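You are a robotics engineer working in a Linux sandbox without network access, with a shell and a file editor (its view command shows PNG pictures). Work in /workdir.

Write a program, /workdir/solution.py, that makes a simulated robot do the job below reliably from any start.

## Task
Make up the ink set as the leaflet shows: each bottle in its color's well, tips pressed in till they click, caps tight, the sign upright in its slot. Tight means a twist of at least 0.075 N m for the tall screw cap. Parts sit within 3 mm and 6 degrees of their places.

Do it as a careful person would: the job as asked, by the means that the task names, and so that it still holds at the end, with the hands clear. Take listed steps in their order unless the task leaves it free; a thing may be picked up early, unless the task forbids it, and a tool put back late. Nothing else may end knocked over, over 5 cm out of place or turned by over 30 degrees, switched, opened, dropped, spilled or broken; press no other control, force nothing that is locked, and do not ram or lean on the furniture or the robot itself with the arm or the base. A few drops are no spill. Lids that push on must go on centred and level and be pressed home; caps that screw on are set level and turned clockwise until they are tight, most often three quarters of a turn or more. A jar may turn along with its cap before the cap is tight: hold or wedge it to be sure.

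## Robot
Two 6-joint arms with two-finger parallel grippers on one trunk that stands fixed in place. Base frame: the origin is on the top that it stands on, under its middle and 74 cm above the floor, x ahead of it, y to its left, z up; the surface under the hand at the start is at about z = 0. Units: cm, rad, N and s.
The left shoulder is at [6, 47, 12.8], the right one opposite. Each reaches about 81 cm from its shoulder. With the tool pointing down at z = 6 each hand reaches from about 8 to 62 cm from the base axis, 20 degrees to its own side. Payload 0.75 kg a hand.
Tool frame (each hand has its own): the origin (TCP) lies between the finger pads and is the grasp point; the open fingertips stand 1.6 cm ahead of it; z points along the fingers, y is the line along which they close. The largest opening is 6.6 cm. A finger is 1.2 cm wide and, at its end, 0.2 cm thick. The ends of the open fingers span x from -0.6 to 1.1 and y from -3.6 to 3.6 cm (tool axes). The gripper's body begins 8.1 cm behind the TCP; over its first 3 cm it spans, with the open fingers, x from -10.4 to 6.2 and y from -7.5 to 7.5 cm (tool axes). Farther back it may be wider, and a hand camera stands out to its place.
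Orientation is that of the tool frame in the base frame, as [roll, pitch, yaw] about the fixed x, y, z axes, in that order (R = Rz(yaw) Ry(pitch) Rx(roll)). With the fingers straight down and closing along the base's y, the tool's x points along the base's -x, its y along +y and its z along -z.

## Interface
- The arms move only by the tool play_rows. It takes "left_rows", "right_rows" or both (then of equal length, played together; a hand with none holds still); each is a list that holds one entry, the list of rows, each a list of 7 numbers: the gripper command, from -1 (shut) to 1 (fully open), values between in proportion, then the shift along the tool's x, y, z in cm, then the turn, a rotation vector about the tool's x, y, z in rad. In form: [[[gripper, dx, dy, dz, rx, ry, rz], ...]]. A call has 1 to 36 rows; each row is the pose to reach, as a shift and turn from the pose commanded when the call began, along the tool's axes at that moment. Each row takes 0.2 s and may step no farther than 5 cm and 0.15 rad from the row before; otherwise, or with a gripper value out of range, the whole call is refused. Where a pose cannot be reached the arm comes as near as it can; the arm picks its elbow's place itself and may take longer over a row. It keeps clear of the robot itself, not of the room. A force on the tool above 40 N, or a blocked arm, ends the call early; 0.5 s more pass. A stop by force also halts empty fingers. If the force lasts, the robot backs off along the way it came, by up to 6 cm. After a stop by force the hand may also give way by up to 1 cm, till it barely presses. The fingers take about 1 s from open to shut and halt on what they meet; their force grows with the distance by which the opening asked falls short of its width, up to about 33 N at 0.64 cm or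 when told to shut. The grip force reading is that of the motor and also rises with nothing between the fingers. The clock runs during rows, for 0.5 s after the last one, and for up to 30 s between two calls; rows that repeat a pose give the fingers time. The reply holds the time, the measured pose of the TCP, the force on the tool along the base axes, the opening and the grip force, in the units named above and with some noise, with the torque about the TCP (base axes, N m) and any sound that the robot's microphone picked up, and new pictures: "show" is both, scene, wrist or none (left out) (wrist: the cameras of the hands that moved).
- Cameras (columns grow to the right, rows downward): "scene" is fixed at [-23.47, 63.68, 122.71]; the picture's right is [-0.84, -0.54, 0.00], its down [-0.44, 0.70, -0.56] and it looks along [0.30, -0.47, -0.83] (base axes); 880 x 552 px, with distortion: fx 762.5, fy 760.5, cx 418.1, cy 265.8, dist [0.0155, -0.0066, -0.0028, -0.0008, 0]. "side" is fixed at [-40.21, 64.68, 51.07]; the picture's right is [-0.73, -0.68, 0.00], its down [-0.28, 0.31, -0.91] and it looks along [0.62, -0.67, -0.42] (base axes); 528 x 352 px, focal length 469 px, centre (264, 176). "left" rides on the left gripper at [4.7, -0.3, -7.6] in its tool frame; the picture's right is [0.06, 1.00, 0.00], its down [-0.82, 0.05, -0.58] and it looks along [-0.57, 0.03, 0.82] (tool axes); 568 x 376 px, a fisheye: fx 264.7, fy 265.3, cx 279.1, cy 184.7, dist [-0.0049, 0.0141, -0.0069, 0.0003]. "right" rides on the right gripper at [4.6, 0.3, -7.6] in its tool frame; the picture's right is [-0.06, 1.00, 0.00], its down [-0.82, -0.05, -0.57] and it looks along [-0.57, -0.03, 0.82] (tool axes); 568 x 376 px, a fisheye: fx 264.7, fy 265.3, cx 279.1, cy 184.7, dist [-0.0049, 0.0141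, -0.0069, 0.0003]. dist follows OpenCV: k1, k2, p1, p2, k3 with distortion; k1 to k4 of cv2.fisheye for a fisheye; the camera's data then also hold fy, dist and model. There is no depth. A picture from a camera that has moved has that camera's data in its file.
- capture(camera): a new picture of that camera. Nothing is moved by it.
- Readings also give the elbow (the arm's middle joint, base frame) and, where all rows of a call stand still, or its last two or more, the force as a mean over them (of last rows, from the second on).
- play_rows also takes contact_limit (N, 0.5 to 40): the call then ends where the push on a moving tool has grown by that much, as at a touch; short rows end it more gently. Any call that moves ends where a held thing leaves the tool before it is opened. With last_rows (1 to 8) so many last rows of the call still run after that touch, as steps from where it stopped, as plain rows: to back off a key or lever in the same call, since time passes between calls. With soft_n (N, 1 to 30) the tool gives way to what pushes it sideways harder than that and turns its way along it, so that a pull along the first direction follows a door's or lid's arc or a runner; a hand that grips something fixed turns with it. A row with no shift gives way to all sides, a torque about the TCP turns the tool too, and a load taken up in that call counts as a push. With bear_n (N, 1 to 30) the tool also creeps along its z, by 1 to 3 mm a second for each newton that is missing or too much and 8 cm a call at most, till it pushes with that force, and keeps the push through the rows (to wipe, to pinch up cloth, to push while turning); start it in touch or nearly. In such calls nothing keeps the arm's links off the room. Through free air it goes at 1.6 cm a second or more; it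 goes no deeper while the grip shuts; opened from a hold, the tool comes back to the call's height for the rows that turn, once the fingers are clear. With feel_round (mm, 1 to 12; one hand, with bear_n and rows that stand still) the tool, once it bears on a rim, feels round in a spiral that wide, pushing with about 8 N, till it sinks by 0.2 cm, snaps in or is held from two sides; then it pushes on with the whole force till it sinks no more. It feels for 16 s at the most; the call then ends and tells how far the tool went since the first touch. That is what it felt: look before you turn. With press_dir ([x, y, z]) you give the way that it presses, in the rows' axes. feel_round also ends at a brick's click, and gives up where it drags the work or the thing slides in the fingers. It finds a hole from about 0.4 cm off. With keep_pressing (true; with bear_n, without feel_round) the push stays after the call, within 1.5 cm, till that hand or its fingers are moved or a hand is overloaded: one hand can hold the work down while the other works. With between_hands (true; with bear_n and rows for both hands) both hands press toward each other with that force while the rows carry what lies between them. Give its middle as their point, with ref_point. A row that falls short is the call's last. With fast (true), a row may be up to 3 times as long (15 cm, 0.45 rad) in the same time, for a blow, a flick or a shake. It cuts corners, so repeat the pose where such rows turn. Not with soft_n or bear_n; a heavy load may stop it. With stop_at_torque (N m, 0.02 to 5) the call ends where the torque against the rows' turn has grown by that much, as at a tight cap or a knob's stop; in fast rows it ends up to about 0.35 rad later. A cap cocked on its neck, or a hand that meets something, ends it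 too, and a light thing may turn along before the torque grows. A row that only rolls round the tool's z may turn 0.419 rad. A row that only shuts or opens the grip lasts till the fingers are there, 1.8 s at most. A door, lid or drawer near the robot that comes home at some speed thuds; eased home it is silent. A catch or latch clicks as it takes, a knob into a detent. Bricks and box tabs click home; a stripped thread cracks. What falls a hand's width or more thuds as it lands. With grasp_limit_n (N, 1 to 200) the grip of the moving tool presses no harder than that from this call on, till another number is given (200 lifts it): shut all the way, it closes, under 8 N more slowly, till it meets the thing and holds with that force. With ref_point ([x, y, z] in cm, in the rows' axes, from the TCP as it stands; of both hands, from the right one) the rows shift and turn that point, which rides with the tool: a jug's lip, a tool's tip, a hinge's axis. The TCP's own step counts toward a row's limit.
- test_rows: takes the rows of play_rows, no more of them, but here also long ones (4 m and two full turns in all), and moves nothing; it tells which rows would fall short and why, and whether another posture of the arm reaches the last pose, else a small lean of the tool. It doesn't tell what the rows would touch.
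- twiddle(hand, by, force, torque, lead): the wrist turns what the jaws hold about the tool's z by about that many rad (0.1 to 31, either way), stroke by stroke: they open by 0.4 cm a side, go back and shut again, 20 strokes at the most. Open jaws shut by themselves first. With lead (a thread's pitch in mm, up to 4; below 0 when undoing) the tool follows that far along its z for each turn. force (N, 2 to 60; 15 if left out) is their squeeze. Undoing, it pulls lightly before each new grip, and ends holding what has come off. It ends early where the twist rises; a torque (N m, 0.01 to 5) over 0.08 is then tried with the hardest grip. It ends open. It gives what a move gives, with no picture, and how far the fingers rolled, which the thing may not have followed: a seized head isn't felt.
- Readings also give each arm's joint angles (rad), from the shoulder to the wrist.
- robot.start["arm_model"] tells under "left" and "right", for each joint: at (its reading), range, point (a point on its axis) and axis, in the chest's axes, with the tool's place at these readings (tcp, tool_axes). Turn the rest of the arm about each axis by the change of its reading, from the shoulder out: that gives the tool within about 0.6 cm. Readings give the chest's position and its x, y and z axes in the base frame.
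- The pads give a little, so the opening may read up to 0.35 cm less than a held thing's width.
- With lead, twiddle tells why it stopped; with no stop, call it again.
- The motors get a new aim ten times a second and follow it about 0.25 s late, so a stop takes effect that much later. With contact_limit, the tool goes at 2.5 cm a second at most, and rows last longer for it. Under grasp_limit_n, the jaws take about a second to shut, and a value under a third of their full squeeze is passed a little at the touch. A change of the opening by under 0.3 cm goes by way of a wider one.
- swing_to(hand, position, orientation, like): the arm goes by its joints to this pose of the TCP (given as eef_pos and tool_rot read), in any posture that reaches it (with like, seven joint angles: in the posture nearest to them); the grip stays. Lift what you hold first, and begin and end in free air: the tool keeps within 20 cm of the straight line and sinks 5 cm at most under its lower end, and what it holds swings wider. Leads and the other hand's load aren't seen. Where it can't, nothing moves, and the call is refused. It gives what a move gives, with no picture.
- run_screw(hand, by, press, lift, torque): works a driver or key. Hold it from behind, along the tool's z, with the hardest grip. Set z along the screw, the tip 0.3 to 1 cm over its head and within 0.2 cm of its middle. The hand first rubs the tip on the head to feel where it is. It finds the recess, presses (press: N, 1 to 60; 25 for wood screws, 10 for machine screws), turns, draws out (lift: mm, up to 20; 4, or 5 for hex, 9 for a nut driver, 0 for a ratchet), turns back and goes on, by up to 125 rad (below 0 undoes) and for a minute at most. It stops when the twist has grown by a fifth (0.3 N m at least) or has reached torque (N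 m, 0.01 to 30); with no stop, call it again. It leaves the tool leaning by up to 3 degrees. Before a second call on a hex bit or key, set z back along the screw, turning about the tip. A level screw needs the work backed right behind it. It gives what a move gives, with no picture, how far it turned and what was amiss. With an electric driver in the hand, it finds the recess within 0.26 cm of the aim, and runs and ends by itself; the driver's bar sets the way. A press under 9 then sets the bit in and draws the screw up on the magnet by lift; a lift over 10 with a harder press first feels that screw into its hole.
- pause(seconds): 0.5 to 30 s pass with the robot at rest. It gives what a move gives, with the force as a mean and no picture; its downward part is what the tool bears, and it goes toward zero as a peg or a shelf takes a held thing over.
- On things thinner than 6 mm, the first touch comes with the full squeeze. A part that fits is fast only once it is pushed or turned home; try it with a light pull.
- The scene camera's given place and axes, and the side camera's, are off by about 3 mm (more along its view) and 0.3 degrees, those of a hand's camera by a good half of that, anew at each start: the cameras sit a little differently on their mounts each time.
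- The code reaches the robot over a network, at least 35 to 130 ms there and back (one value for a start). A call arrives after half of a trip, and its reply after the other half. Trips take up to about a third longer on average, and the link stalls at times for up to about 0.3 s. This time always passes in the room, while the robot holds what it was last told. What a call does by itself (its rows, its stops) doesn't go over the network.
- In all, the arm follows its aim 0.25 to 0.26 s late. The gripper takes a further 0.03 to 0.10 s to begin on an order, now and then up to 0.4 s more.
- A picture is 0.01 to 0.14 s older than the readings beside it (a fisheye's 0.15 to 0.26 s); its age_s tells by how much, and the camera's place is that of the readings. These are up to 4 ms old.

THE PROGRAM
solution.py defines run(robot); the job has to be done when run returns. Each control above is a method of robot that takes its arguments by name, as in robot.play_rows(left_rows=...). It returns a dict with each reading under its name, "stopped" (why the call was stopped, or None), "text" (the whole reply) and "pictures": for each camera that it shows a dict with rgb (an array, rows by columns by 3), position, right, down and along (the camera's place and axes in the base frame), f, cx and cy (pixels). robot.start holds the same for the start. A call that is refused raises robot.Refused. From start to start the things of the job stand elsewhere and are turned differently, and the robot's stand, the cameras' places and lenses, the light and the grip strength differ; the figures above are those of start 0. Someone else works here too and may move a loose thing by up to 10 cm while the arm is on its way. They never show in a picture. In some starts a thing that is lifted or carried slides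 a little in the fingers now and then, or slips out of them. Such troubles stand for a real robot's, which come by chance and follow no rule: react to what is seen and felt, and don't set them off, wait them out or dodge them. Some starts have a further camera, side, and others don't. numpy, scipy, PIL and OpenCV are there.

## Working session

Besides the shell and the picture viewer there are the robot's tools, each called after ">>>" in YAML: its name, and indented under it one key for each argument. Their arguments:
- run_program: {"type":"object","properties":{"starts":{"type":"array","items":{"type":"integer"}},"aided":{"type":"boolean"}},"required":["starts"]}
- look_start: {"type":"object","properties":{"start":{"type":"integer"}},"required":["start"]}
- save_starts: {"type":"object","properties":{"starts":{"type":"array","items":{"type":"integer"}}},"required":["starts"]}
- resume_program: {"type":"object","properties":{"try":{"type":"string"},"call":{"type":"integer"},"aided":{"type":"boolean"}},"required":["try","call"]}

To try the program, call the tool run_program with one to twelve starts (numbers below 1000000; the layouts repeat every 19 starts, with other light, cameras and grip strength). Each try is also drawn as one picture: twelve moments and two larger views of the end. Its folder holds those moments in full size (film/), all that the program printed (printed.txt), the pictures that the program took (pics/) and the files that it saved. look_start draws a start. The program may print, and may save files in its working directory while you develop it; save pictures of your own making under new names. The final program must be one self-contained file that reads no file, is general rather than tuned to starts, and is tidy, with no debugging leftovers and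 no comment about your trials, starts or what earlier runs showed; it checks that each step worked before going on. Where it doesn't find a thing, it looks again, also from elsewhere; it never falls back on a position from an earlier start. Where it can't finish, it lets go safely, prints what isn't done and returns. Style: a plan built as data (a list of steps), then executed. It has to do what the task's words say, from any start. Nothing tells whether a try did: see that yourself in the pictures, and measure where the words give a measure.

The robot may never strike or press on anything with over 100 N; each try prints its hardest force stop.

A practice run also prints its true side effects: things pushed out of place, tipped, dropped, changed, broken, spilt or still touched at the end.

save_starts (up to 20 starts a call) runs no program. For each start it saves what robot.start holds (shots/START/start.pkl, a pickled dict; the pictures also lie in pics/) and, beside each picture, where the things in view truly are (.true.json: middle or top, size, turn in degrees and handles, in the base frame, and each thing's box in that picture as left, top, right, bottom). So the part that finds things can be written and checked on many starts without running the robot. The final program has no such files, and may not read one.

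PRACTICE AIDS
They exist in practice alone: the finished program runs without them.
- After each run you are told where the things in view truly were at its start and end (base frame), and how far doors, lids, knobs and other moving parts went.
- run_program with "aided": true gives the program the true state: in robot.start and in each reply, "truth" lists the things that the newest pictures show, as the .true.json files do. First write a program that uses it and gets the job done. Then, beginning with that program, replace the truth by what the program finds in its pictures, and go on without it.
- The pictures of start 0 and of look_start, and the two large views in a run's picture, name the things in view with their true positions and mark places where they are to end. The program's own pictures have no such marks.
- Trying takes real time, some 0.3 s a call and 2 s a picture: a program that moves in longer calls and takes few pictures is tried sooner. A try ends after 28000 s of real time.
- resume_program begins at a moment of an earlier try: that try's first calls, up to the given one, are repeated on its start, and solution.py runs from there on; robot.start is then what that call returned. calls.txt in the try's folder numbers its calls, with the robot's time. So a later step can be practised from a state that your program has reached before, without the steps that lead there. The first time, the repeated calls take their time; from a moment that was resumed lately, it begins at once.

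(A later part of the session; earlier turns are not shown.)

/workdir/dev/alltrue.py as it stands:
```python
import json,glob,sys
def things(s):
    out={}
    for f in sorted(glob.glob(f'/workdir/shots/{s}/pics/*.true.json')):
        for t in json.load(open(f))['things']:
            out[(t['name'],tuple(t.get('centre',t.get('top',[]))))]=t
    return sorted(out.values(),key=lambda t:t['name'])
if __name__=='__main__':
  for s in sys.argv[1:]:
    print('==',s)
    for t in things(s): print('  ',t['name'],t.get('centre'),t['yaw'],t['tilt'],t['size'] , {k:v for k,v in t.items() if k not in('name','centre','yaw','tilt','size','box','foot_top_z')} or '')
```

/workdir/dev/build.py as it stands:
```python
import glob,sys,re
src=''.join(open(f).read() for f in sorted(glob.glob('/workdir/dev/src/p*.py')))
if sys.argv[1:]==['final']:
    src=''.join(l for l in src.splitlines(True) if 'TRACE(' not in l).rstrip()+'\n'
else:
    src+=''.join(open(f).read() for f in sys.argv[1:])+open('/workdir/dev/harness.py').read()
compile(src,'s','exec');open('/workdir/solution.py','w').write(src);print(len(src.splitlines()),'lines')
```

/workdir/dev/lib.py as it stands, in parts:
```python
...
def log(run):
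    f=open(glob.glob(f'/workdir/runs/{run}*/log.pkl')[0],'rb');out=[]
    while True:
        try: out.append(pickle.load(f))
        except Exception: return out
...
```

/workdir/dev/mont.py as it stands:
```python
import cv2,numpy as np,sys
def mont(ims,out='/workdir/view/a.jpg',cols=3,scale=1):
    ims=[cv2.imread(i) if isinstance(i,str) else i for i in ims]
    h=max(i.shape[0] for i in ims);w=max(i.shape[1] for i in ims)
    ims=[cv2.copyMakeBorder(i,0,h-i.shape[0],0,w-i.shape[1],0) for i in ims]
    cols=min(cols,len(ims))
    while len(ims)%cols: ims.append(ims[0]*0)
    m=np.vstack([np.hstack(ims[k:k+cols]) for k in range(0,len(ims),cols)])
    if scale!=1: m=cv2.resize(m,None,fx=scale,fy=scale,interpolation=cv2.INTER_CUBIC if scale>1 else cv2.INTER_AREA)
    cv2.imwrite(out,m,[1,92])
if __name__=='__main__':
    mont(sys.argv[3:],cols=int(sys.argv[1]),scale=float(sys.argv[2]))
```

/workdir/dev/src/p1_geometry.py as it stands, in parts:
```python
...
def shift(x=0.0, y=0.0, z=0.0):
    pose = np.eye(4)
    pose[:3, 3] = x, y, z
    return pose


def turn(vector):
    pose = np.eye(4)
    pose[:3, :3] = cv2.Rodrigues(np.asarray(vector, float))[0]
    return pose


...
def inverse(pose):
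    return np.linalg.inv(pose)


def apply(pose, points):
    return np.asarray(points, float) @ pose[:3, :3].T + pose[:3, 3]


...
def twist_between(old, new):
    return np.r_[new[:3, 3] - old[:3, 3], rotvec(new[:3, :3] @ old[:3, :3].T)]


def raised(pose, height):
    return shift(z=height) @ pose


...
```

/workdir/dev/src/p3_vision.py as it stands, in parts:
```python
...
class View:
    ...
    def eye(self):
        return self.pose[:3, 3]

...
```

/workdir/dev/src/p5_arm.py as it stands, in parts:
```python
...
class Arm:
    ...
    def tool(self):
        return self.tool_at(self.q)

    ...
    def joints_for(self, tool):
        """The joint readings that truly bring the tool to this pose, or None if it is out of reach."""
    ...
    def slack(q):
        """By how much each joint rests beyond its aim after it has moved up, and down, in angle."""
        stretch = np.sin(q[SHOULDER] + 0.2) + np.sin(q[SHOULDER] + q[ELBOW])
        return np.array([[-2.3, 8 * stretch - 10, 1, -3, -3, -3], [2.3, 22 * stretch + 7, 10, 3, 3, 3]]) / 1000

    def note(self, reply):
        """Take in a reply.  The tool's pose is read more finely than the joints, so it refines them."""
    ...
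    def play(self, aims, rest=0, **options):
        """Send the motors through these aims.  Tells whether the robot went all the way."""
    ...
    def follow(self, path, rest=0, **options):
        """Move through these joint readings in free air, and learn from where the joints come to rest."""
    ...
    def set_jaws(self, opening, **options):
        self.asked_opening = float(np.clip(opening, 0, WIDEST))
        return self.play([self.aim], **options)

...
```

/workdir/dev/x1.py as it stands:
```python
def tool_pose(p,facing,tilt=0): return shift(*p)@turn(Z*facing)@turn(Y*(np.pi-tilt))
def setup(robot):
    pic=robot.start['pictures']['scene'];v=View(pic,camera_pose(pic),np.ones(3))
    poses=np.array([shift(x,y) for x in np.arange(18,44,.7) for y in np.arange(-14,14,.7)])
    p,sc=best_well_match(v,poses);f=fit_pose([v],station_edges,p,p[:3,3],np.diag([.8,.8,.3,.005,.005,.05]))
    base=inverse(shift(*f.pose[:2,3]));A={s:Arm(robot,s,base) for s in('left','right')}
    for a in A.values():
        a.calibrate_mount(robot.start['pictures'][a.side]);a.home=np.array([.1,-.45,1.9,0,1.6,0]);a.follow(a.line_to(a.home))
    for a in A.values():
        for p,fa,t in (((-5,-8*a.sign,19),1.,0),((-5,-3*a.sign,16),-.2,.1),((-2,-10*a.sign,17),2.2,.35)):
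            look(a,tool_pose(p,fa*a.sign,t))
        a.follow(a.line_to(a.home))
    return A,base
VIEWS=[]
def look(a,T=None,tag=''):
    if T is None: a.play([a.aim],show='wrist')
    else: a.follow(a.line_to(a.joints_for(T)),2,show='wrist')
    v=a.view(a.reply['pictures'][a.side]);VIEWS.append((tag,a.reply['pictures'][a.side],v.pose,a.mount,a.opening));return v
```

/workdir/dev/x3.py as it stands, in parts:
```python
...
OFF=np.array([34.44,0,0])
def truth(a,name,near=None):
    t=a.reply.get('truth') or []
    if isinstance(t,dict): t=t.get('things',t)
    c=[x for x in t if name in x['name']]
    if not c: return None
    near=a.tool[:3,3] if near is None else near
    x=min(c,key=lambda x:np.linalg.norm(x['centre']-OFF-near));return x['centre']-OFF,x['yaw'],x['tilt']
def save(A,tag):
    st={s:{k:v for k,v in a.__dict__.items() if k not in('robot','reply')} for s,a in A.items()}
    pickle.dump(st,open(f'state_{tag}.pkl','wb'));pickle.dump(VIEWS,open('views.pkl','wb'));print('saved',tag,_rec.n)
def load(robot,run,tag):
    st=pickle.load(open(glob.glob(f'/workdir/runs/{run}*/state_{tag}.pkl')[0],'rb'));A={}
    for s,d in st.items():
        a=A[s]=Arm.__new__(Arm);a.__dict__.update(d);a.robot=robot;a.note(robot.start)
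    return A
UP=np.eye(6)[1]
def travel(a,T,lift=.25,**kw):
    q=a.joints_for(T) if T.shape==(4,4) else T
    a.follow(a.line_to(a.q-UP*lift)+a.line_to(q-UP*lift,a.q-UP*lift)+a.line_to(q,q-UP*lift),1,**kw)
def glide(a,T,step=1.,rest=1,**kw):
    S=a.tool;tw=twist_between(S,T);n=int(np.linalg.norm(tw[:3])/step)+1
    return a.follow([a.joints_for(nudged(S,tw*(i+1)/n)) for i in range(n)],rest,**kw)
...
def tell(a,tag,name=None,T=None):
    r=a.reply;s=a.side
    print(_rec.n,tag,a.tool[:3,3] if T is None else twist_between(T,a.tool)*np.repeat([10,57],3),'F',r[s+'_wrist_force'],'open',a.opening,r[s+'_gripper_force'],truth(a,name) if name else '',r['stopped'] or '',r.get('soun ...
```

View /workdir/view/a.jpg

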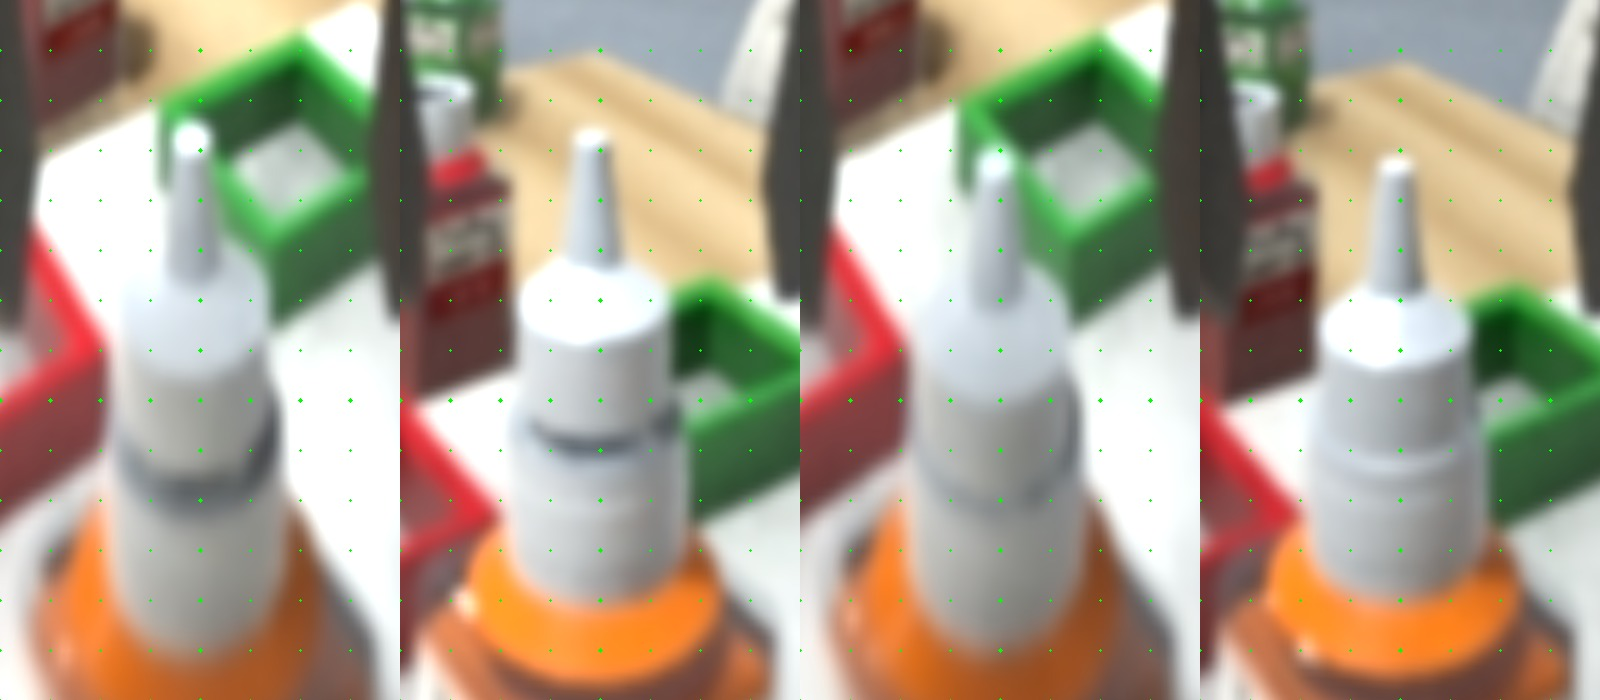

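```bash
cd /workdir/dev; tail -2 ../runs/009*/calls.txt | cut -c1-200; cat > x5.py <<'E'
def run(robot):
    A=load(robot,'009','e');L,R=A['left'],A['right']
    P=shift(*(np.array([40.0,-23.5,1.2])-OFF));G=tool_pose((0,0,3.2),1.5,0)
    R.asked_opening=4.2
    travel(R,raised(P@G,5));look(R,tag='pre')
    G=tool_pose((0,0,3.2),0,0)
    glide(R,raised(P@G,5));look(R,tag='pre');glide(R,P@G,.7);look(R,tag='at');tell(R,'at','cap',P@G)
    R.set_jaws(0);look(R,tag='shut');tell(R,'shut','cap',P@G)
    H=inverse(R.tool)@P
    glide(R,raised(P@G,6),2);look(R,tag='lifted');tell(R,'lift','cap');print(apply(R.tool@H,[0,0,2.1]))
    H=inverse(R.tool)@shift(*(truth(R,'cap')[0]-apply(R.tool@H,[0,0,2.1])))@R.tool@H
    Q=shift(-3.35,0,9.4)@turn(Z*2.6)@inverse(H);R.H=H;R.Q=Q
    travel(R,raised(Q,4));look(R,tag='over');tell(R,'over','cap',Q)
    glide(R,raised(Q,1.5),.5);look(R,tag='hover');tell(R,'hover','cap',Q);save(A,'f')
    for h in np.arange(1.2,-2.2,-.3):
        R.follow([R.joints_for(raised(Q,h))],1,show='wrist');tell(R,round(h,1),'cap',Q)
    save(A,'g')
E
python build.py x1.py x3.py x5.py
```

```text
87 152.9 s play_rows
88 157.4 s play_rows
617 lines
```

>>> resume_program:
  try: "009_start8"
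  call: 88
  aided: true

```text
start 8: the program ran to its end; ended at 196 s after 26 calls; force stops 1, the hardest at 41 N; side effects: inks cap4 is still touched; picture: runs/010_start8/film.png
truly, at the start (base frame, cm): square red bottle middle [36.4, 14.7, 4.3], turned 8.0 degrees; square orange bottle middle [31.3, 34.6, 3.1], turned 18.0 degrees; square yellow bottle middle [35.7, 27.1, 4.3], turned 73.0 degrees; square green bottle middle [43.4, 27.6, 4.3], turned -150.0 degrees; square blue bottle middle [23.7, 10.7, 4.3], turned -5.0 degrees; square purple bottle middle [47.6, 36.1, 3.1], turned 37.0 degrees; rainbow sign middle [48.7, 0.0, 7.5], turned -90.0 degrees; dropper tip middle [50.5, -6.9, 2.8], turned -164.0 degrees; tall screw cap middle [27.7, -29.3, 3.3], turned 54.0 degrees; dropper tip middle [15.6, -28.5, 1.6], turned -177.0 degrees; tall screw cap middle [39.0, -35.0, 2.1], turned -179.0 degrees; dropper tip middle [34.1, -28.0, 2.8], turned -109.0 degrees; tall screw cap middle [23.3, -25.7, 3.3], turned 6.0 degrees; dropper tip middle [24.3, -35.0, 1.6], turned 149.0 degrees; tall screw cap middle [18.9, -33.0, 2.1], turned -71.0 degrees; dropper tip middle [35.4, -23.8, 2.8], turned 131.0 degrees
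truly, at the end (base frame, cm): square red bottle middle [36.4, 14.7, 4.3], turned 8.0 degrees; square orange bottle middle [31.1, 0.0, 6.3], turned 0.0 degrees; square yellow bottle middle [35.7, 27.1, 4.3], turned 73.0 degrees; square green bottle middle [43.4, 27.6, 4.3], turned -150.0 degrees; square blue bottle middle [23.7, 10.7, 4.3], turned -5.0 degrees; square purple bottle middle [47.6, 36.1, 3.1], turned 37.0 degrees; rainbow sign middle [48.6, 0.0, 7.4], turned -90.0 degrees; tall screw cap middle [27.7, -29.3, 3.3], turned 54.0 degrees; dropper tip middle [15.6, -28.5, 1.6], turned -177.0 degrees; tall screw cap middle [39.0, -35.0, 2.1], turned -179.0 degrees; dropper tip middle [34.1, -28.0, 2.8], turned -109.0 degrees; tall screw cap middle [23.3, -25.8, 3.3], turned 6.0 degrees; dropper tip middle [24.3, -35.0, 1.6], turned 149.0 degrees; tall screw cap middle [18.9, -33.0, 2.1], turned -71.0 degrees; dropper tip middle [31.1, 0.0, 10.3], turned 129.0 degrees; tall screw cap middle [24.6, -9.6, 16.5], turned -31.0 degrees
6 at [ 1.22  0.38  2.06 -0.06 -0.31  0.33] F [0.8, 0.4, 4.3] open 4.14 0.0 (array([  5.56, -23.5 ,   3.3 ]), 180.0, 0)  
8 shut [ 1.4   0.45  1.34 -0.06 -0.44  0.43] F [1.5, 0.7, 8.8] open 2.27 33.1 (array([  5.56, -23.6 ,   3.3 ]), 180.0, 0)  
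10 lift [  5.48 -23.4   10.5 ] F [1.2, 0.6, -5.6] open 2.27 33.0 (array([  4.56, -35.  ,   2.1 ]), -179.0, 0)  
[  5.33 -23.44   9.27]
12 over [ 0.83  0.33 42.1   0.11 -0.31 -0.05] F [-0.8, -3.9, 0.4] open 2.27 33.3 (array([-11.14, -25.8 ,   3.3 ]), 6.0, 0)  
14 hover [-0.57 -0.27 14.53  0.28  0.08 -0.08] F [4.3, 11.1, 3.6] open 2.27 32.5 (array([-11.14, -25.8 ,   3.3 ]), 6.0, 0)  
saved f 14
15 1.2 [ 0.73  0.44 10.35 -0.35 -0.04  0.18] F [-1.2, -2.2, -0.5] open 2.27 33.0 (array([-11.14, -25.8 ,   3.3 ]), 6.0, 0)  
16 0.9 [ 0.84 -0.19  9.29  0.24 -0.02 -0.11] F [5.3, 11.6, 4.0] open 2.27 32.9 (array([-11.14, -25.8 ,   3.3 ]), 6.0, 0)  
17 0.6 [ 0.88 -0.99  3.97 -0.24 -0.02 -0.15] F [-2.2, -7.2, -1.7] open 2.27 33.2 (array([-11.14, -25.8 ,   3.3 ]), 6.0, 0)  
18 0.3 [-0.16  0.44  4.45  0.24 -0.03  0.01] F [5.6, 10.8, 2.5] open 2.27 33.0 (array([-11.14, -25.8 ,   3.3 ]), 6.0, 0)  
19 -0.0 [ 0.37  1.07  1.29 -0.07  0.14 -0.07] F [-0.6, -0.8, 3.2] open 2.27 33.2 (array([-11.14, -25.8 ,   3.3 ]), 6.0, 0)  
20 -0.3 [ 0.44 -0.35 -3.51  0.02 -0.23  0.  ] F [6.4, 10.7, 3.2] open 2.27 32.9 (array([-11.14, -25.8 ,   3.3 ]), 6.0, 0)  
21 -0.6 [-0.41  0.   -6.11  0.13  0.03 -0.07] F [0.1, 0.7, 4.2] open 2.27 33.0 (array([-11.14, -25.8 ,   3.3 ]), 6.0, 0)  
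22 -0.9 [-0.2   0.31 -9.03 -0.11  0.16 -0.08] F [0.1, 1.7, 4.7] open 2.27 32.8 (array([-11.14, -25.8 ,   3.3 ]), 6.0, 0)  
23 -1.2 [ -0.11  -0.62 -11.42   0.04  -0.13   0.09] F [6.1, 10.7, 2.7] open 2.27 32.9 (array([-11.14, -25.8 ,   3.3 ]), 6.0, 0)  
24 -1.5 [ -1.27  -0.29 -14.89   0.12   0.16  -0.1 ] F [0.0, 1.6, 3.7] open 2.27 32.8 (array([-11.14, -25.8 ,   3.3 ]), 6.0, 0)  
25 -1.8 [  0.36   0.03 -19.5   -0.13   0.13   0.26] F [1.0, 2.6, 3.6] open 2.27 32.5 (array([-11.14, -25.8 ,   3.3 ]), 6.0, 0)  
26 -2.1 [  0.35  -0.03 -21.38  -0.11  -0.17  -0.26] F [6.7, 11.2, 3.0] open 2.27 32.8 (array([-11.14, -25.8 ,   3.3 ]), 6.0, 0)  
saved g 26
real 50 cpu 1
```

```bash
cd /workdir/dev; head -12 ../runs/010*/printed.txt; cat ../runs/010*/trace.txt | grep '!' | cut -c1-300; python -c "
from lib import *
V=pickle.load(open('/workdir/runs/010_start8/views.pkl','rb'));L=log('010')
mont([v[1]['rgb'][...,::-1] for v in V[1:3]+V[4:]]+[L[-1][2]['pictures']['right']['rgb'][...,::-1]],cols=3)
"
```

```text
6 at [ 1.22  0.38  2.06 -0.06 -0.31  0.33] F [0.8, 0.4, 4.3] open 4.14 0.0 (array([  5.56, -23.5 ,   3.3 ]), 180.0, 0)  
8 shut [ 1.4   0.45  1.34 -0.06 -0.44  0.43] F [1.5, 0.7, 8.8] open 2.27 33.1 (array([  5.56, -23.6 ,   3.3 ]), 180.0, 0)  
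10 lift [  5.48 -23.4   10.5 ] F [1.2, 0.6, -5.6] open 2.27 33.0 (array([  4.56, -35.  ,   2.1 ]), -179.0, 0)  
[  5.33 -23.44   9.27]
12 over [ 0.83  0.33 42.1   0.11 -0.31 -0.05] F [-0.8, -3.9, 0.4] open 2.27 33.3 (array([-11.14, -25.8 ,   3.3 ]), 6.0, 0)  
14 hover [-0.57 -0.27 14.53  0.28  0.08 -0.08] F [4.3, 11.1, 3.6] open 2.27 32.5 (array([-11.14, -25.8 ,   3.3 ]), 6.0, 0)  
saved f 14
15 1.2 [ 0.73  0.44 10.35 -0.35 -0.04  0.18] F [-1.2, -2.2, -0.5] open 2.27 33.0 (array([-11.14, -25.8 ,   3.3 ]), 6.0, 0)  
16 0.9 [ 0.84 -0.19  9.29  0.24 -0.02 -0.11] F [5.3, 11.6, 4.0] open 2.27 32.9 (array([-11.14, -25.8 ,   3.3 ]), 6.0, 0)  
17 0.6 [ 0.88 -0.99  3.97 -0.24 -0.02 -0.15] F [-2.2, -7.2, -1.7] open 2.27 33.2 (array([-11.14, -25.8 ,   3.3 ]), 6.0, 0)  
18 0.3 [-0.16  0.44  4.45  0.24 -0.03  0.01] F [5.6, 10.8, 2.5] open 2.27 33.0 (array([-11.14, -25.8 ,   3.3 ]), 6.0, 0)  
19 -0.0 [ 0.37  1.07  1.29 -0.07  0.14 -0.07] F [-0.6, -0.8, 3.2] open 2.27 33.2 (array([-11.14, -25.8 ,   3.3 ]), 6.0, 0)  
```

View /workdir/view/a.jpg

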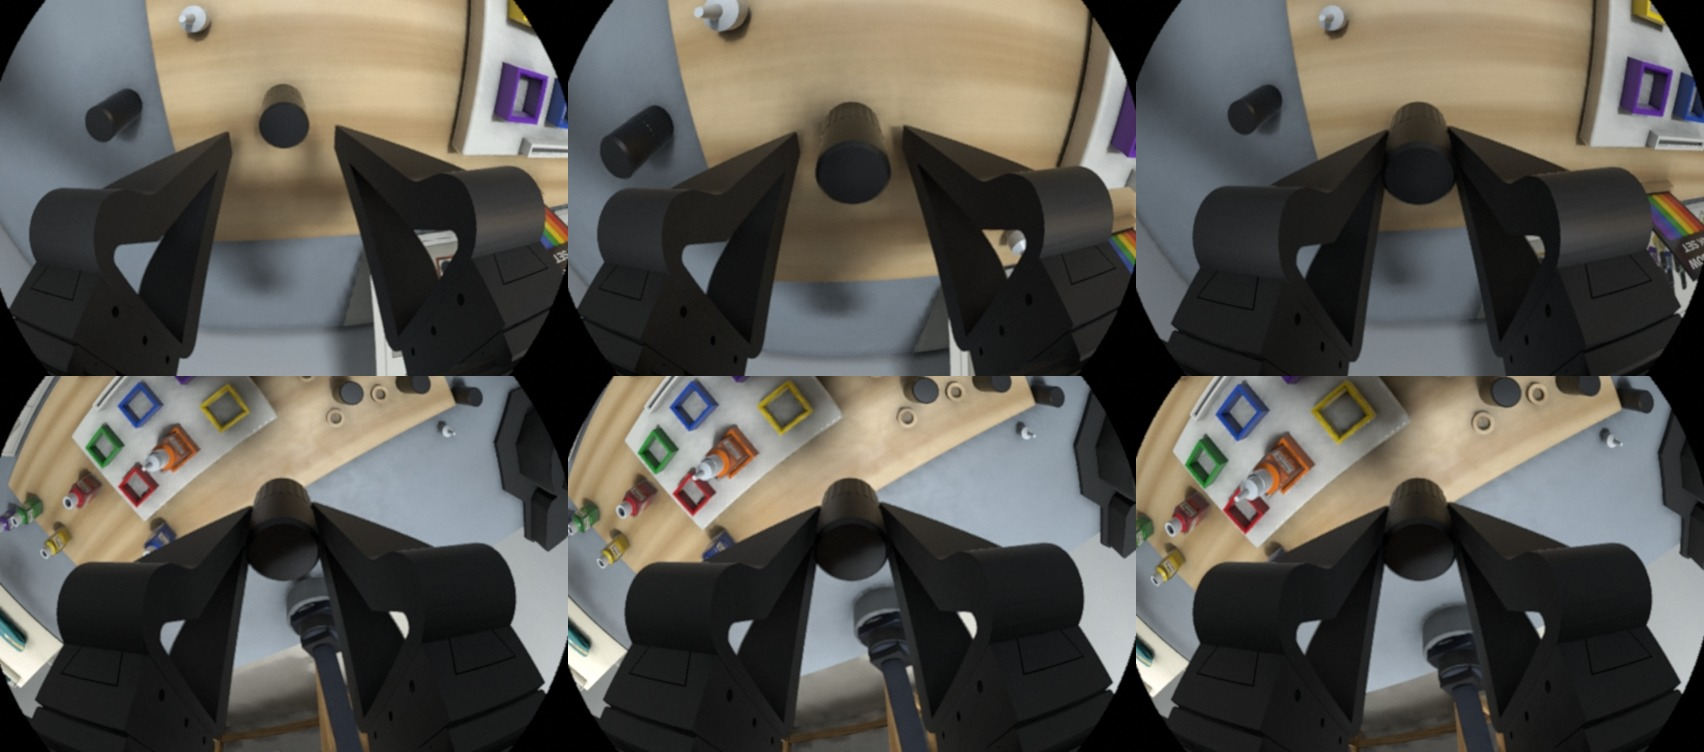

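```bash
cd /workdir/dev; sed -i "s/^    H=inverse(R.tool)@shift(\*(truth.*/    H[1,3]=0;print(H[:3,3])/" x5.py; python build.py x1.py x3.py x5.py
```

```text
617 lines
```

>>> resume_program:
  try: "009_start8"
  call: 88
  aided: true

```text
start 8: the program ran to its end; ended at 197 s after 26 calls; force stops 0; side effects: inks cap4 is still touched; picture: runs/011_start8/film.png
truly, at the start (base frame, cm): square red bottle middle [36.4, 14.7, 4.3], turned 8.0 degrees; square orange bottle middle [31.3, 34.6, 3.1], turned 18.0 degrees; square yellow bottle middle [35.7, 27.1, 4.3], turned 73.0 degrees; square green bottle middle [43.4, 27.6, 4.3], turned -150.0 degrees; square blue bottle middle [23.7, 10.7, 4.3], turned -5.0 degrees; square purple bottle middle [47.6, 36.1, 3.1], turned 37.0 degrees; rainbow sign middle [48.7, 0.0, 7.5], turned -90.0 degrees; dropper tip middle [50.5, -6.9, 2.8], turned -164.0 degrees; tall screw cap middle [27.7, -29.3, 3.3], turned 54.0 degrees; dropper tip middle [15.6, -28.5, 1.6], turned -177.0 degrees; tall screw cap middle [39.0, -35.0, 2.1], turned -179.0 degrees; dropper tip middle [34.1, -28.0, 2.8], turned -109.0 degrees; tall screw cap middle [23.3, -25.7, 3.3], turned 6.0 degrees; dropper tip middle [24.3, -35.0, 1.6], turned 149.0 degrees; tall screw cap middle [18.9, -33.0, 2.1], turned -71.0 degrees; dropper tip middle [35.4, -23.8, 2.8], turned 131.0 degrees
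truly, at the end (base frame, cm): square red bottle middle [36.4, 14.7, 4.3], turned 8.0 degrees; square orange bottle middle [31.1, 0.1, 6.3], turned 0.0 degrees; square yellow bottle middle [35.7, 27.1, 4.3], turned 73.0 degrees; square green bottle middle [43.4, 27.6, 4.3], turned -150.0 degrees; square blue bottle middle [23.7, 10.7, 4.3], turned -5.0 degrees; square purple bottle middle [47.6, 36.1, 3.1], turned 37.0 degrees; rainbow sign middle [48.6, 0.0, 7.4], turned -90.0 degrees; dropper tip middle [50.5, -6.9, 2.8], turned -164.0 degrees; tall screw cap middle [27.7, -29.3, 3.3], turned 54.0 degrees; dropper tip middle [15.6, -28.5, 1.6], turned -177.0 degrees; tall screw cap middle [39.0, -35.0, 2.1], turned -179.0 degrees; dropper tip middle [34.1, -28.0, 2.8], turned -109.0 degrees; tall screw cap middle [23.3, -25.8, 3.3], turned 6.0 degrees; tall screw cap middle [18.9, -33.0, 2.1], turned -71.0 degrees; dropper tip middle [31.1, 0.1, 10.3], turned 129.0 degrees; tall screw cap middle [31.1, 0.1, 10.8], turned -31.0 degrees
6 at [ 1.99  0.96  1.99 -0.07 -0.29 -0.23] F [0.7, 0.5, 4.3] open 4.14 0.0 (array([  4.56, -35.  ,   2.1 ]), -179.0, 0)  
8 shut [ 1.43  0.49  0.27 -0.08 -0.29 -0.24] F [2.6, 1.7, 8.5] open 2.27 32.9 (array([  4.56, -35.  ,   2.1 ]), -179.0, 0)  
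10 lift [  5.38 -23.52  10.26] F [0.8, 0.0, -6.2] open 2.27 33.2 (array([  4.56, -35.  ,   2.1 ]), -179.0, 0)  
[  5.23 -23.57   9.14]
[0.16 0.   3.23]
12 over [ 0.29  0.16 40.83  0.07 -0.12  0.09] F [-4.2, -10.0, -2.3] open 2.27 33.3 (array([-11.14, -25.8 ,   3.3 ]), 6.0, 0)  
14 hover [ 0.06 -0.09 14.49  0.11  0.19 -0.35] F [8.2, 17.7, 3.2] open 2.27 32.5 (array([-11.14, -25.8 ,   3.3 ]), 6.0, 0)  
saved f 14
15 1.2 [ 0.95  0.09 13.86  0.27 -0.15 -0.08] F [4.5, 9.2, -1.5] open 2.27 33.0 (array([-11.14, -25.8 ,   3.3 ]), 6.0, 0)  
16 0.9 [ 0.49 -0.62  7.21 -0.2   0.1  -0.02] F [-0.5, -2.2, 2.6] open 2.27 32.9 (array([-11.14, -25.8 ,   3.3 ]), 6.0, 0)  
17 0.6 [-0.39 -0.57  4.75  0.12  0.11  0.05] F [10.1, 17.7, 3.3] open 2.27 33.2 (array([-11.14, -25.8 ,   3.3 ]), 6.0, 0)  
18 0.3 [ 0.97  0.36  4.11  0.   -0.27  0.01] F [-7.8, -16.1, -4.3] open 2.27 33.0 (array([-11.14, -25.8 ,   3.3 ]), 6.0, 0)  
19 -0.0 [ 0.63  1.23  2.65  0.21 -0.13 -0.18] F [5.7, 10.4, 0.8] open 2.27 32.4 (array([-11.14, -25.8 ,   3.3 ]), 6.0, 0)  
20 -0.3 [-0.11  0.25 -0.4  -0.03  0.01  0.3 ] F [8.1, 15.1, 2.9] open 2.27 32.9 (array([-11.14, -25.8 ,   3.3 ]), 6.0, 0)  
21 -0.6 [-0.35 -0.73 -6.78 -0.03 -0.01 -0.1 ] F [8.2, 15.9, 3.0] open 2.27 33.0 (array([-11.14, -25.8 ,   3.3 ]), 6.0, 0)  
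22 -0.9 [ 0.16 -0.43 -6.94  0.33 -0.05 -0.16] F [-1.9, -2.8, 9.9] open 2.27 32.8 (array([-11.14, -25.8 ,   3.3 ]), 6.0, 0)  
23 -1.2 [-0.19 -0.01 -7.13  0.19 -0.37  0.12] F [1.9, 2.8, 15.2] open 2.27 32.9 (array([-11.14, -25.8 ,   3.3 ]), 6.0, 0)  
24 -1.5 [ 0.37  0.05 -7.25  0.67 -0.3  -0.05] F [3.4, 7.6, 20.8] open 2.27 32.8 (array([-11.14, -25.8 ,   3.3 ]), 6.0, 0)  
25 -1.8 [ 0.45  0.08 -7.3   1.12 -0.52 -0.02] F [4.0, 6.7, 25.8] open 2.29 32.5 (array([-11.14, -25.8 ,   3.3 ]), 6.0, 0)  
26 -2.1 [ 0.57  0.46 -8.33  1.17 -0.67 -0.02] F [1.0, -0.9, 29.5] open 2.3 32.7 (array([-11.14, -25.8 ,   3.3 ]), 6.0, 0)  
saved g 26
real 53 cpu 1
```

```bash
cd /workdir/dev; cat > x5.py <<'E'
def run(robot):
    A=load(robot,'011','f');L,R=A['left'],A['right'];Q=R.Q
    glide(R,raised(Q,-.7),.3);R.play([R.aim+UP*.02],1);save(A,'g')
    q0=R.q[5];a0=R.aim[5]
    for i in range(42):
        R.play([R.aim+np.eye(6)[5]*.1],2)
        print(i,round(R.q[5]-q0,3),'lag',round((R.aim[5]-a0-R.q[5]+q0)*1000),twist_between(Q,R.tool)[:3]*10,R.reply['right_wrist_torque'][2],R.reply['right_wrist_force'][2],R.reply.get('heard',''))
    R.play([R.aim],show='wrist');save(A,'h')
E
python build.py x1.py x3.py x5.py
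```

```text
608 lines
```

>>> resume_program:
  try: "011_start8"
  call: 102
  aided: true

```text
start 8: the program ran to its end; ended at 238 s after 45 calls; force stops 0; side effects: inks cap4 is still touched; picture: runs/012_start8/film.png
truly, at the start (base frame, cm): square red bottle middle [36.4, 14.7, 4.3], turned 8.0 degrees; square orange bottle middle [31.3, 34.6, 3.1], turned 18.0 degrees; square yellow bottle middle [35.7, 27.1, 4.3], turned 73.0 degrees; square green bottle middle [43.4, 27.6, 4.3], turned -150.0 degrees; square blue bottle middle [23.7, 10.7, 4.3], turned -5.0 degrees; square purple bottle middle [47.6, 36.1, 3.1], turned 37.0 degrees; rainbow sign middle [48.7, 0.0, 7.5], turned -90.0 degrees; dropper tip middle [50.5, -6.9, 2.8], turned -164.0 degrees; tall screw cap middle [27.7, -29.3, 3.3], turned 54.0 degrees; dropper tip middle [15.6, -28.5, 1.6], turned -177.0 degrees; tall screw cap middle [39.0, -35.0, 2.1], turned -179.0 degrees; dropper tip middle [34.1, -28.0, 2.8], turned -109.0 degrees; tall screw cap middle [23.3, -25.7, 3.3], turned 6.0 degrees; dropper tip middle [24.3, -35.0, 1.6], turned 149.0 degrees; tall screw cap middle [18.9, -33.0, 2.1], turned -71.0 degrees; dropper tip middle [35.4, -23.8, 2.8], turned 131.0 degrees
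truly, at the end (base frame, cm): square red bottle middle [36.4, 14.7, 4.3], turned 8.0 degrees; square orange bottle middle [31.1, 0.1, 6.3], turned 0.0 degrees; square yellow bottle middle [35.7, 27.1, 4.3], turned 73.0 degrees; square green bottle middle [43.4, 27.6, 4.3], turned -150.0 degrees; square blue bottle middle [23.7, 10.7, 4.3], turned -5.0 degrees; square purple bottle middle [47.6, 36.1, 3.1], turned 37.0 degrees; rainbow sign middle [48.5, 0.0, 7.4], turned -90.0 degrees; dropper tip middle [50.5, -6.9, 2.8], turned -164.0 degrees; tall screw cap middle [27.7, -29.3, 3.3], turned 54.0 degrees; dropper tip middle [15.6, -28.5, 1.6], turned -177.0 degrees; tall screw cap middle [39.0, -35.0, 2.1], turned -179.0 degrees; dropper tip middle [34.1, -28.0, 2.8], turned -109.0 degrees; tall screw cap middle [23.3, -25.7, 3.3], turned 6.0 degrees; dropper tip middle [24.3, -35.0, 1.6], turned 149.0 degrees; tall screw cap middle [18.9, -33.0, 2.1], turned -71.0 degrees; dropper tip middle [31.1, 0.1, 10.3], turned 129.0 degrees
saved g 2
0 0.093 lag 7 [ 0.5   0.12 -7.  ] 0.05 10.7 
1 0.196 lag 4 [ 0.46  0.31 -7.08] 0.06 7.8 
2 0.297 lag 3 [ 0.42  0.4  -7.12] 0.05 9.9 
3 0.395 lag 5 [ 0.49  0.49 -7.23] 0.06 8.6 
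4 0.497 lag 3 [ 0.58  0.57 -7.19] 0.06 11.2 
5 0.595 lag 5 [ 0.76  0.8  -7.2 ] 0.06 17.8 
6 0.692 lag 8 [ 0.82  0.83 -7.29] 0.06 13.7 
7 0.796 lag 4 [ 0.92  0.84 -7.31] 0.1 9.9 
8 0.896 lag 4 [ 0.93  0.89 -7.41] 0.01 16.8 
9 0.994 lag 6 [ 1.03  0.95 -7.4 ] 0.09 11.6 
10 1.091 lag 9 [ 1.13  1.02 -7.38] 0.06 10.1 
11 1.194 lag 6 [ 1.21  0.94 -7.38] 0.07 8.4 
12 1.29 lag 10 [ 1.15  0.93 -7.49] 0.01 9.2 
13 1.391 lag 9 [ 1.16  0.91 -7.48] 0.04 9.5 
14 1.496 lag 4 [ 1.28  0.92 -7.49] 0.06 9.3 
15 1.594 lag 6 [ 1.41  0.88 -7.57] 0.02 12.2 
16 1.691 lag 9 [ 1.41  0.84 -7.61] 0.06 11.7 
17 1.796 lag 4 [ 1.53  0.78 -7.71] 0.06 10.5 
18 1.892 lag 8 [ 1.65  0.79 -7.71] 0.01 12.2 
19 1.999 lag 1 [ 1.72  0.79 -7.77] 0.04 10.5 
20 2.096 lag 4 [ 1.83  0.78 -7.78] 0.01 10.2 
21 2.198 lag 2 [ 1.88  0.8  -7.89] 0.06 10.9 
22 2.297 lag 3 [ 1.84  0.65 -7.92] 0.07 9.6 
23 2.395 lag 5 [ 2.05  0.69 -8.07] 0.04 13.2 
24 2.496 lag 4 [ 2.1   0.58 -8.09] 0.07 9.7 
25 2.594 lag 6 [ 2.15  0.65 -8.25] 0.03 18.0 
26 2.695 lag 5 [ 2.28  0.6  -8.29] 0.05 19.0 
27 2.794 lag 6 [ 2.3   0.46 -8.41] 0.02 18.4 
28 2.896 lag 4 [ 2.34  0.48 -8.31] 0.06 12.2 
29 2.997 lag 3 [ 2.4   0.39 -8.4 ] 0.08 13.3 
30 3.098 lag 2 [ 2.42  0.24 -8.4 ] 0.02 11.5 
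31 3.196 lag 4 [ 2.49  0.28 -8.58] 0.04 18.7 
32 3.295 lag 5 [ 2.37  0.08 -8.53] 0.05 10.1 
33 3.396 lag 4 [ 2.4   0.04 -8.61] 0.0 17.6 
34 3.497 lag 3 [ 2.44  0.   -8.51] 0.03 9.0 
35 3.598 lag 2 [ 2.44 -0.03 -8.53] 0.05 8.7 
36 3.701 lag -1 [ 2.39 -0.08 -8.62] 0.04 13.3 
37 3.797 lag 3 [ 2.36 -0.05 -8.65] 0.07 6.0 
38 3.896 lag 4 [ 2.28 -0.09 -8.65] 0.05 11.3 
39 3.992 lag 8 [ 2.22 -0.01 -8.73] 0.04 14.2 
40 4.094 lag 6 [ 2.24  0.05 -8.79] 0.04 12.2 
41 4.196 lag 4 [ 2.11 -0.05 -8.82] 0.08 10.9 
saved h 45
real 82 cpu 1
```

```bash
cd /workdir/dev; cat > x5.py <<'E'
def run(robot):
    A=load(robot,'012','h');L,R=A['left'],A['right'];Q=R.Q
    R.play([R.aim-UP*.03],1);R.set_jaws(3.4);tell(R,'open',T=Q);R.play([R.aim-np.eye(6)[5]*k*.125 for k in range(1,41)],1);tell(R,'back',T=Q);R.set_jaws(0);R.play([R.aim+UP*.02],1);tell(R,'shut',T=Q);save(A,'i')
    q0=R.q[5];a0=R.aim[5]
    for i in range(50):
        R.play([R.aim+np.eye(6)[5]*.1],2)
        print(i,round(R.q[5]-q0,3),'lag',round((R.aim[5]-a0-R.q[5]+q0)*1000),twist_between(Q,R.tool)[:3]*10,R.reply['right_wrist_torque'][2],R.reply['right_wrist_force'][2],R.opening,R.reply.get('heard',''))
    R.play([R.aim],show='wrist');save(A,'j')
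E
python build.py x1.py x3.py x5.py
```

```text
608 lines
```

>>> resume_program:
  try: "012_start8"
  call: 147
  aided: true

```text
start 8: the program ran to its end; ended at 312 s after 57 calls; force stops 0; side effects: inks cap4 is still touched; picture: runs/013_start8/film.png
truly, at the start (base frame, cm): square red bottle middle [36.4, 14.7, 4.3], turned 8.0 degrees; square orange bottle middle [31.3, 34.6, 3.1], turned 18.0 degrees; square yellow bottle middle [35.7, 27.1, 4.3], turned 73.0 degrees; square green bottle middle [43.4, 27.6, 4.3], turned -150.0 degrees; square blue bottle middle [23.7, 10.7, 4.3], turned -5.0 degrees; square purple bottle middle [47.6, 36.1, 3.1], turned 37.0 degrees; rainbow sign middle [48.7, 0.0, 7.5], turned -90.0 degrees; dropper tip middle [50.5, -6.9, 2.8], turned -164.0 degrees; tall screw cap middle [27.7, -29.3, 3.3], turned 54.0 degrees; dropper tip middle [15.6, -28.5, 1.6], turned -177.0 degrees; tall screw cap middle [39.0, -35.0, 2.1], turned -179.0 degrees; dropper tip middle [34.1, -28.0, 2.8], turned -109.0 degrees; tall screw cap middle [23.3, -25.7, 3.3], turned 6.0 degrees; dropper tip middle [24.3, -35.0, 1.6], turned 149.0 degrees; tall screw cap middle [18.9, -33.0, 2.1], turned -71.0 degrees; dropper tip middle [35.4, -23.8, 2.8], turned 131.0 degrees
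truly, at the end (base frame, cm): square red bottle middle [36.4, 14.7, 4.3], turned 8.0 degrees; square orange bottle middle [31.0, 0.1, 6.3], turned -2.0 degrees; square yellow bottle middle [35.7, 27.1, 4.3], turned 73.0 degrees; square green bottle middle [43.4, 27.6, 4.3], turned -150.0 degrees; square blue bottle middle [23.7, 10.7, 4.3], turned -5.0 degrees; square purple bottle middle [47.6, 36.1, 3.1], turned 37.0 degrees; rainbow sign middle [48.5, 0.0, 7.4], turned -90.0 degrees; dropper tip middle [50.5, -6.9, 2.8], turned -164.0 degrees; tall screw cap middle [27.7, -29.3, 3.3], turned 54.0 degrees; dropper tip middle [15.6, -28.5, 1.6], turned -177.0 degrees; tall screw cap middle [39.0, -35.0, 2.1], turned -179.0 degrees; dropper tip middle [34.1, -28.0, 2.8], turned -109.0 degrees; tall screw cap middle [23.3, -25.7, 3.3], turned 6.0 degrees; dropper tip middle [24.3, -35.0, 1.6], turned 149.0 degrees; tall screw cap middle [18.9, -33.0, 2.1], turned -71.0 degrees; dropper tip middle [31.0, 0.1, 10.3], turned 128.0 degrees
0.36 -12.85] 0.03 12.2 2.27 
4 0.493 lag 7 [  0.58   0.35 -12.91] 0.02 13.7 2.27 
5 0.594 lag 6 [  0.45   0.35 -12.76] 0.04 4.5 2.27 
6 0.69 lag 10 [  0.24   0.16 -12.69] 0.04 -0.1 2.27 
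7 0.792 lag 8 [  0.22   0.4  -12.98] 0.04 11.5 2.27 
8 0.894 lag 6 [  0.06   0.48 -12.92] 0.02 5.7 2.27 
9 0.994 lag 6 [  0.01   0.36 -12.92] 0.06 0.1 2.27 
10 1.099 lag 1 [  0.06   0.59 -13.02] 0.07 3.8 2.27 
11 1.194 lag 6 [  0.07   0.49 -13.08] 0.0 13.7 2.27 
12 1.292 lag 8 [ -0.08   0.36 -12.91] 0.06 -0.2 2.27 
13 1.389 lag 11 [ -0.01   0.28 -13.  ] 0.07 3.0 2.27 
14 1.494 lag 6 [  0.12   0.45 -13.05] 0.03 3.5 2.27 
15 1.593 lag 7 [  0.08   0.34 -13.01] 0.07 -0.1 2.27 
16 1.696 lag 4 [  0.05   0.5  -13.21] 0.05 4.8 2.27 
17 1.79 lag 10 [  0.13   0.46 -13.21] 0.04 3.9 2.27 
18 1.892 lag 8 [  0.08   0.44 -13.07] 0.06 0.1 2.27 
19 1.994 lag 6 [  0.18   0.4  -13.16] 0.04 2.9 2.27 
20 2.094 lag 6 [ -0.02   0.23 -13.2 ] 0.07 0.5 2.27 
21 2.19 lag 10 [  0.04   0.41 -13.42] 0.04 8.3 2.27 
22 2.299 lag 1 [  0.19   0.37 -13.39] 0.08 -0.4 2.27 
23 2.394 lag 6 [  0.31   0.43 -13.4 ] 0.06 2.5 2.27 
24 2.493 lag 7 [  0.36   0.57 -13.57] 0.05 13.1 2.27 
25 2.592 lag 8 [  0.23   0.24 -13.42] 0.03 0.5 2.27 
26 2.693 lag 7 [  0.37   0.48 -13.58] 0.03 6.3 2.27 
27 2.794 lag 6 [  0.35   0.46 -13.63] 0.05 6.4 2.27 
28 2.896 lag 4 [  0.66   0.49 -13.68] 0.04 2.6 2.27 
29 2.995 lag 5 [  0.67   0.43 -13.61] 0.02 3.0 2.27 
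30 3.094 lag 6 [  0.57   0.22 -13.53] 0.03 -0.1 2.27 
31 3.194 lag 6 [  0.77   0.51 -13.6 ] 0.05 0.5 2.27 
32 3.293 lag 7 [  0.99   0.79 -13.5 ] 0.04 0.2 2.27 
33 3.391 lag 9 [  1.07   0.79 -13.55] 0.04 0.3 2.27 
34 3.494 lag 6 [  1.25   0.85 -13.81] 0.04 3.0 2.27 
35 3.595 lag 5 [  1.2    0.86 -13.83] 0.03 6.2 2.27 
36 3.69 lag 10 [  1.31   0.72 -13.83] 0.02 3.5 2.27 
37 3.792 lag 8 [  1.25   0.68 -13.75] 0.05 0.2 2.27 
38 3.888 lag 12 [  1.35   0.76 -13.86] 0.03 5.4 2.27 
39 3.994 lag 6 [  1.54   0.69 -13.84] 0.04 0.2 2.27 
40 4.091 lag 9 [  1.57   0.8  -14.21] 0.04 12.8 2.27 
41 4.196 lag 4 [  1.54   0.8  -14.12] 0.01 8.3 2.27 
42 4.295 lag 5 [  1.63   0.82 -14.14] 0.05 4.6 2.27 
43 4.392 lag 8 [  1.44   0.56 -14.15] 0.09 -0.3 2.27 
44 4.49 lag 10 [  1.48   0.66 -14.24] 0.05 7.0 2.27 
45 4.594 lag 6 [  1.63   0.57 -14.4 ] 0.05 12.7 2.27 
46 4.692 lag 8 [  1.3    0.05 -14.15] 0.11 0.2 2.27 
47 4.793 lag 7 [  1.39   0.29 -14.37] 0.04 7.1 2.27 
48 4.894 lag 6 [  1.45   0.35 -14.51] 0.03 12.2 2.27 
49 4.997 lag 3 [  1.17   0.15 -14.49] 0.09 2.1 2.27 
saved j 57
real 94 cpu 1
```

```bash
cd /workdir/dev; sed -i "s/load(robot,'012','h')/load(robot,'013','j')/" x5.py; sed -i "s/^        print(i,/        if i%2 or abs(R.aim[5]-a0-R.q[5]+q0)>.015: print(i,/; s/R.aim-UP\*.03/R.aim-UP*.02/; s/R.aim+UP\*.02/R.aim+UP*.025/" x5.py; python build.py x1.py x3.py x5.py
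```

```text
608 lines
```

>>> resume_program:
  try: "013_start8"
  call: 204
  aided: true

```text
start 8: the program ran to its end; ended at 385 s after 57 calls; force stops 0; side effects: inks cap4 is still touched; picture: runs/014_start8/film.png
truly, at the start (base frame, cm): square red bottle middle [36.4, 14.7, 4.3], turned 8.0 degrees; square orange bottle middle [31.3, 34.6, 3.1], turned 18.0 degrees; square yellow bottle middle [35.7, 27.1, 4.3], turned 73.0 degrees; square green bottle middle [43.4, 27.6, 4.3], turned -150.0 degrees; square blue bottle middle [23.7, 10.7, 4.3], turned -5.0 degrees; square purple bottle middle [47.6, 36.1, 3.1], turned 37.0 degrees; rainbow sign middle [48.7, 0.0, 7.5], turned -90.0 degrees; dropper tip middle [50.5, -6.9, 2.8], turned -164.0 degrees; tall screw cap middle [27.7, -29.3, 3.3], turned 54.0 degrees; dropper tip middle [15.6, -28.5, 1.6], turned -177.0 degrees; tall screw cap middle [39.0, -35.0, 2.1], turned -179.0 degrees; dropper tip middle [34.1, -28.0, 2.8], turned -109.0 degrees; tall screw cap middle [23.3, -25.7, 3.3], turned 6.0 degrees; dropper tip middle [24.3, -35.0, 1.6], turned 149.0 degrees; tall screw cap middle [18.9, -33.0, 2.1], turned -71.0 degrees; dropper tip middle [35.4, -23.8, 2.8], turned 131.0 degrees
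truly, at the end (base frame, cm): square red bottle middle [36.4, 14.7, 4.3], turned 8.0 degrees; square orange bottle middle [31.0, -0.5, 6.7], turned 0.0 degrees; square yellow bottle middle [35.7, 27.1, 4.3], turned 73.0 degrees; square green bottle middle [43.4, 27.6, 4.3], turned -150.0 degrees; square blue bottle middle [23.7, 10.7, 4.3], turned -5.0 degrees; square purple bottle middle [47.6, 36.1, 3.1], turned 37.0 degrees; rainbow sign middle [48.5, 0.0, 7.4], turned -90.0 degrees; dropper tip middle [50.5, -6.9, 2.8], turned -164.0 degrees; tall screw cap middle [27.7, -29.3, 3.3], turned 54.0 degrees; dropper tip middle [15.6, -28.5, 1.6], turned -177.0 degrees; tall screw cap middle [39.0, -35.0, 2.1], turned -179.0 degrees; dropper tip middle [34.1, -28.0, 2.8], turned -109.0 degrees; tall screw cap middle [23.3, -25.7, 3.3], turned 6.0 degrees; tall screw cap middle [18.9, -33.0, 2.1], turned -71.0 degrees; tall screw cap middle [31.0, -1.3, 10.6], turned -31.0 degrees; dropper tip middle [47.7, -12.5, 2.8], turned -16.0 degrees
2 open [  0.06  -0.37 -15.52  -0.4    0.98 119.13] F [5.2, 11.6, 3.2] open 3.38 0.0   
4 back [  0.69  -0.28 -11.74  -0.7    0.18  45.65] F [2.4, 4.2, 1.0] open 3.38 0.1   
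6 shut [  0.58   0.39 -11.81  -0.46   0.2   45.65] F [-3.6, -6.9, 5.4] open 2.29 33.1   
saved i 6
1 0.19 lag 10 [  0.62   0.4  -11.9 ] 0.06 8.9 2.29 
3 0.395 lag 5 [  0.52   0.23 -11.95] 0.03 8.1 2.29 
5 0.59 lag 10 [  0.52   0.34 -12.15] 0.03 10.0 2.29 
7 0.79 lag 10 [  0.84   0.37 -12.22] 0.04 11.9 2.29 
9 0.993 lag 7 [  0.79   0.41 -12.24] 0.01 6.4 2.29 
10 1.084 lag 16 [  0.81   0.4  -12.36] 0.03 6.6 2.29 
11 1.192 lag 8 [  0.88   0.49 -12.27] 0.05 0.1 2.29 
13 1.387 lag 13 [  0.86   0.46 -12.52] 0.02 11.4 2.29 
15 1.593 lag 7 [  0.83   0.4  -12.55] 0.03 8.1 2.29 
17 1.788 lag 12 [  0.84   0.57 -12.6 ] 0.05 3.5 2.29 
19 1.993 lag 7 [  0.86   0.65 -12.71] 0.04 6.5 2.29 
21 2.196 lag 4 [  0.68   0.49 -12.86] 0.05 5.3 2.29 
23 2.39 lag 10 [  0.65   0.67 -12.89] 0.1 1.5 2.29 
25 2.594 lag 6 [  0.67   0.71 -13.  ] 0.07 4.8 2.29 
26 2.684 lag 16 [  0.84   0.7  -13.06] 0.07 8.2 2.29 
27 2.791 lag 9 [  0.85   0.69 -13.08] 0.02 5.2 2.29 
29 2.988 lag 12 [  0.77   0.67 -13.12] 0.09 3.7 2.29 
31 3.185 lag 15 [  0.86   0.7  -13.22] 0.16 5.6 2.29 
32 3.281 lag 19 [  0.93   0.79 -13.28] 0.17 6.0 2.29 
33 3.381 lag 19 [  0.98   0.75 -13.31] 0.21 2.9 2.29 
34 3.458 lag 42 [  0.6    0.88 -13.4 ] 0.52 8.5 2.3 
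35 3.563 lag 37 [ -0.2    1.13 -13.3 ] 0.43 1.5 2.34 
37 3.776 lag 24 [ -1.97   2.62 -13.33] 0.26 5.8 2.29 
38 3.877 lag 23 [ -2.71   3.01 -13.38] 0.23 2.7 2.26 
39 3.969 lag 31 [ -3.26   3.63 -13.34] 0.32 7.2 2.24 
40 4.059 lag 41 [ -4.13   4.48 -13.26] 0.59 2.0 2.19 
41 4.194 lag 6 [ -4.06   5.27 -13.1 ] 0.02 2.4 1.95 
42 4.279 lag 21 [ -4.14   6.05 -13.09] 0.27 3.2 1.94 
43 4.368 lag 32 [ -4.16   6.5  -13.14] 0.37 12.3 1.89 
44 4.482 lag 18 [ -4.58   6.12 -12.57] 0.17 7.8 1.79 
45 4.588 lag 12 [ -3.28   6.39 -12.45] 0.05 14.3 1.7 
47 4.783 lag 12 [ -3.79   6.71 -12.57] 0.05 -1.8 0.0 
49 4.984 lag 12 [ -3.75   7.34 -12.45] 0.04 -1.2 0.0 
saved j 57
real 94 cpu 1
```

```bash
cd /workdir/dev; cat > x5.py <<'E'
def run(robot):
    A=load(robot,'012','g');L,R=A['left'],A['right'];Q=R.Q
    for i in range(2):
        r=robot.twiddle(hand='right',by=16,force=30,torque=.1,lead=3);R.note(r);tell(R,'tw',T=Q)
        print({k:v for k,v in r.items() if not k.startswith(('left_','right_','chest')) and k not in('text','truth','pictures')},R.q)
    R.aim=R.q-R.slack(R.q).mean(0);R.asked_opening=4
    glide(R,raised(R.tool,4),1,show='wrist');tell(R,'up','cap');tell(R,'up','orange')
E
python build.py x1.py x3.py x5.py
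```

```text
607 lines
```

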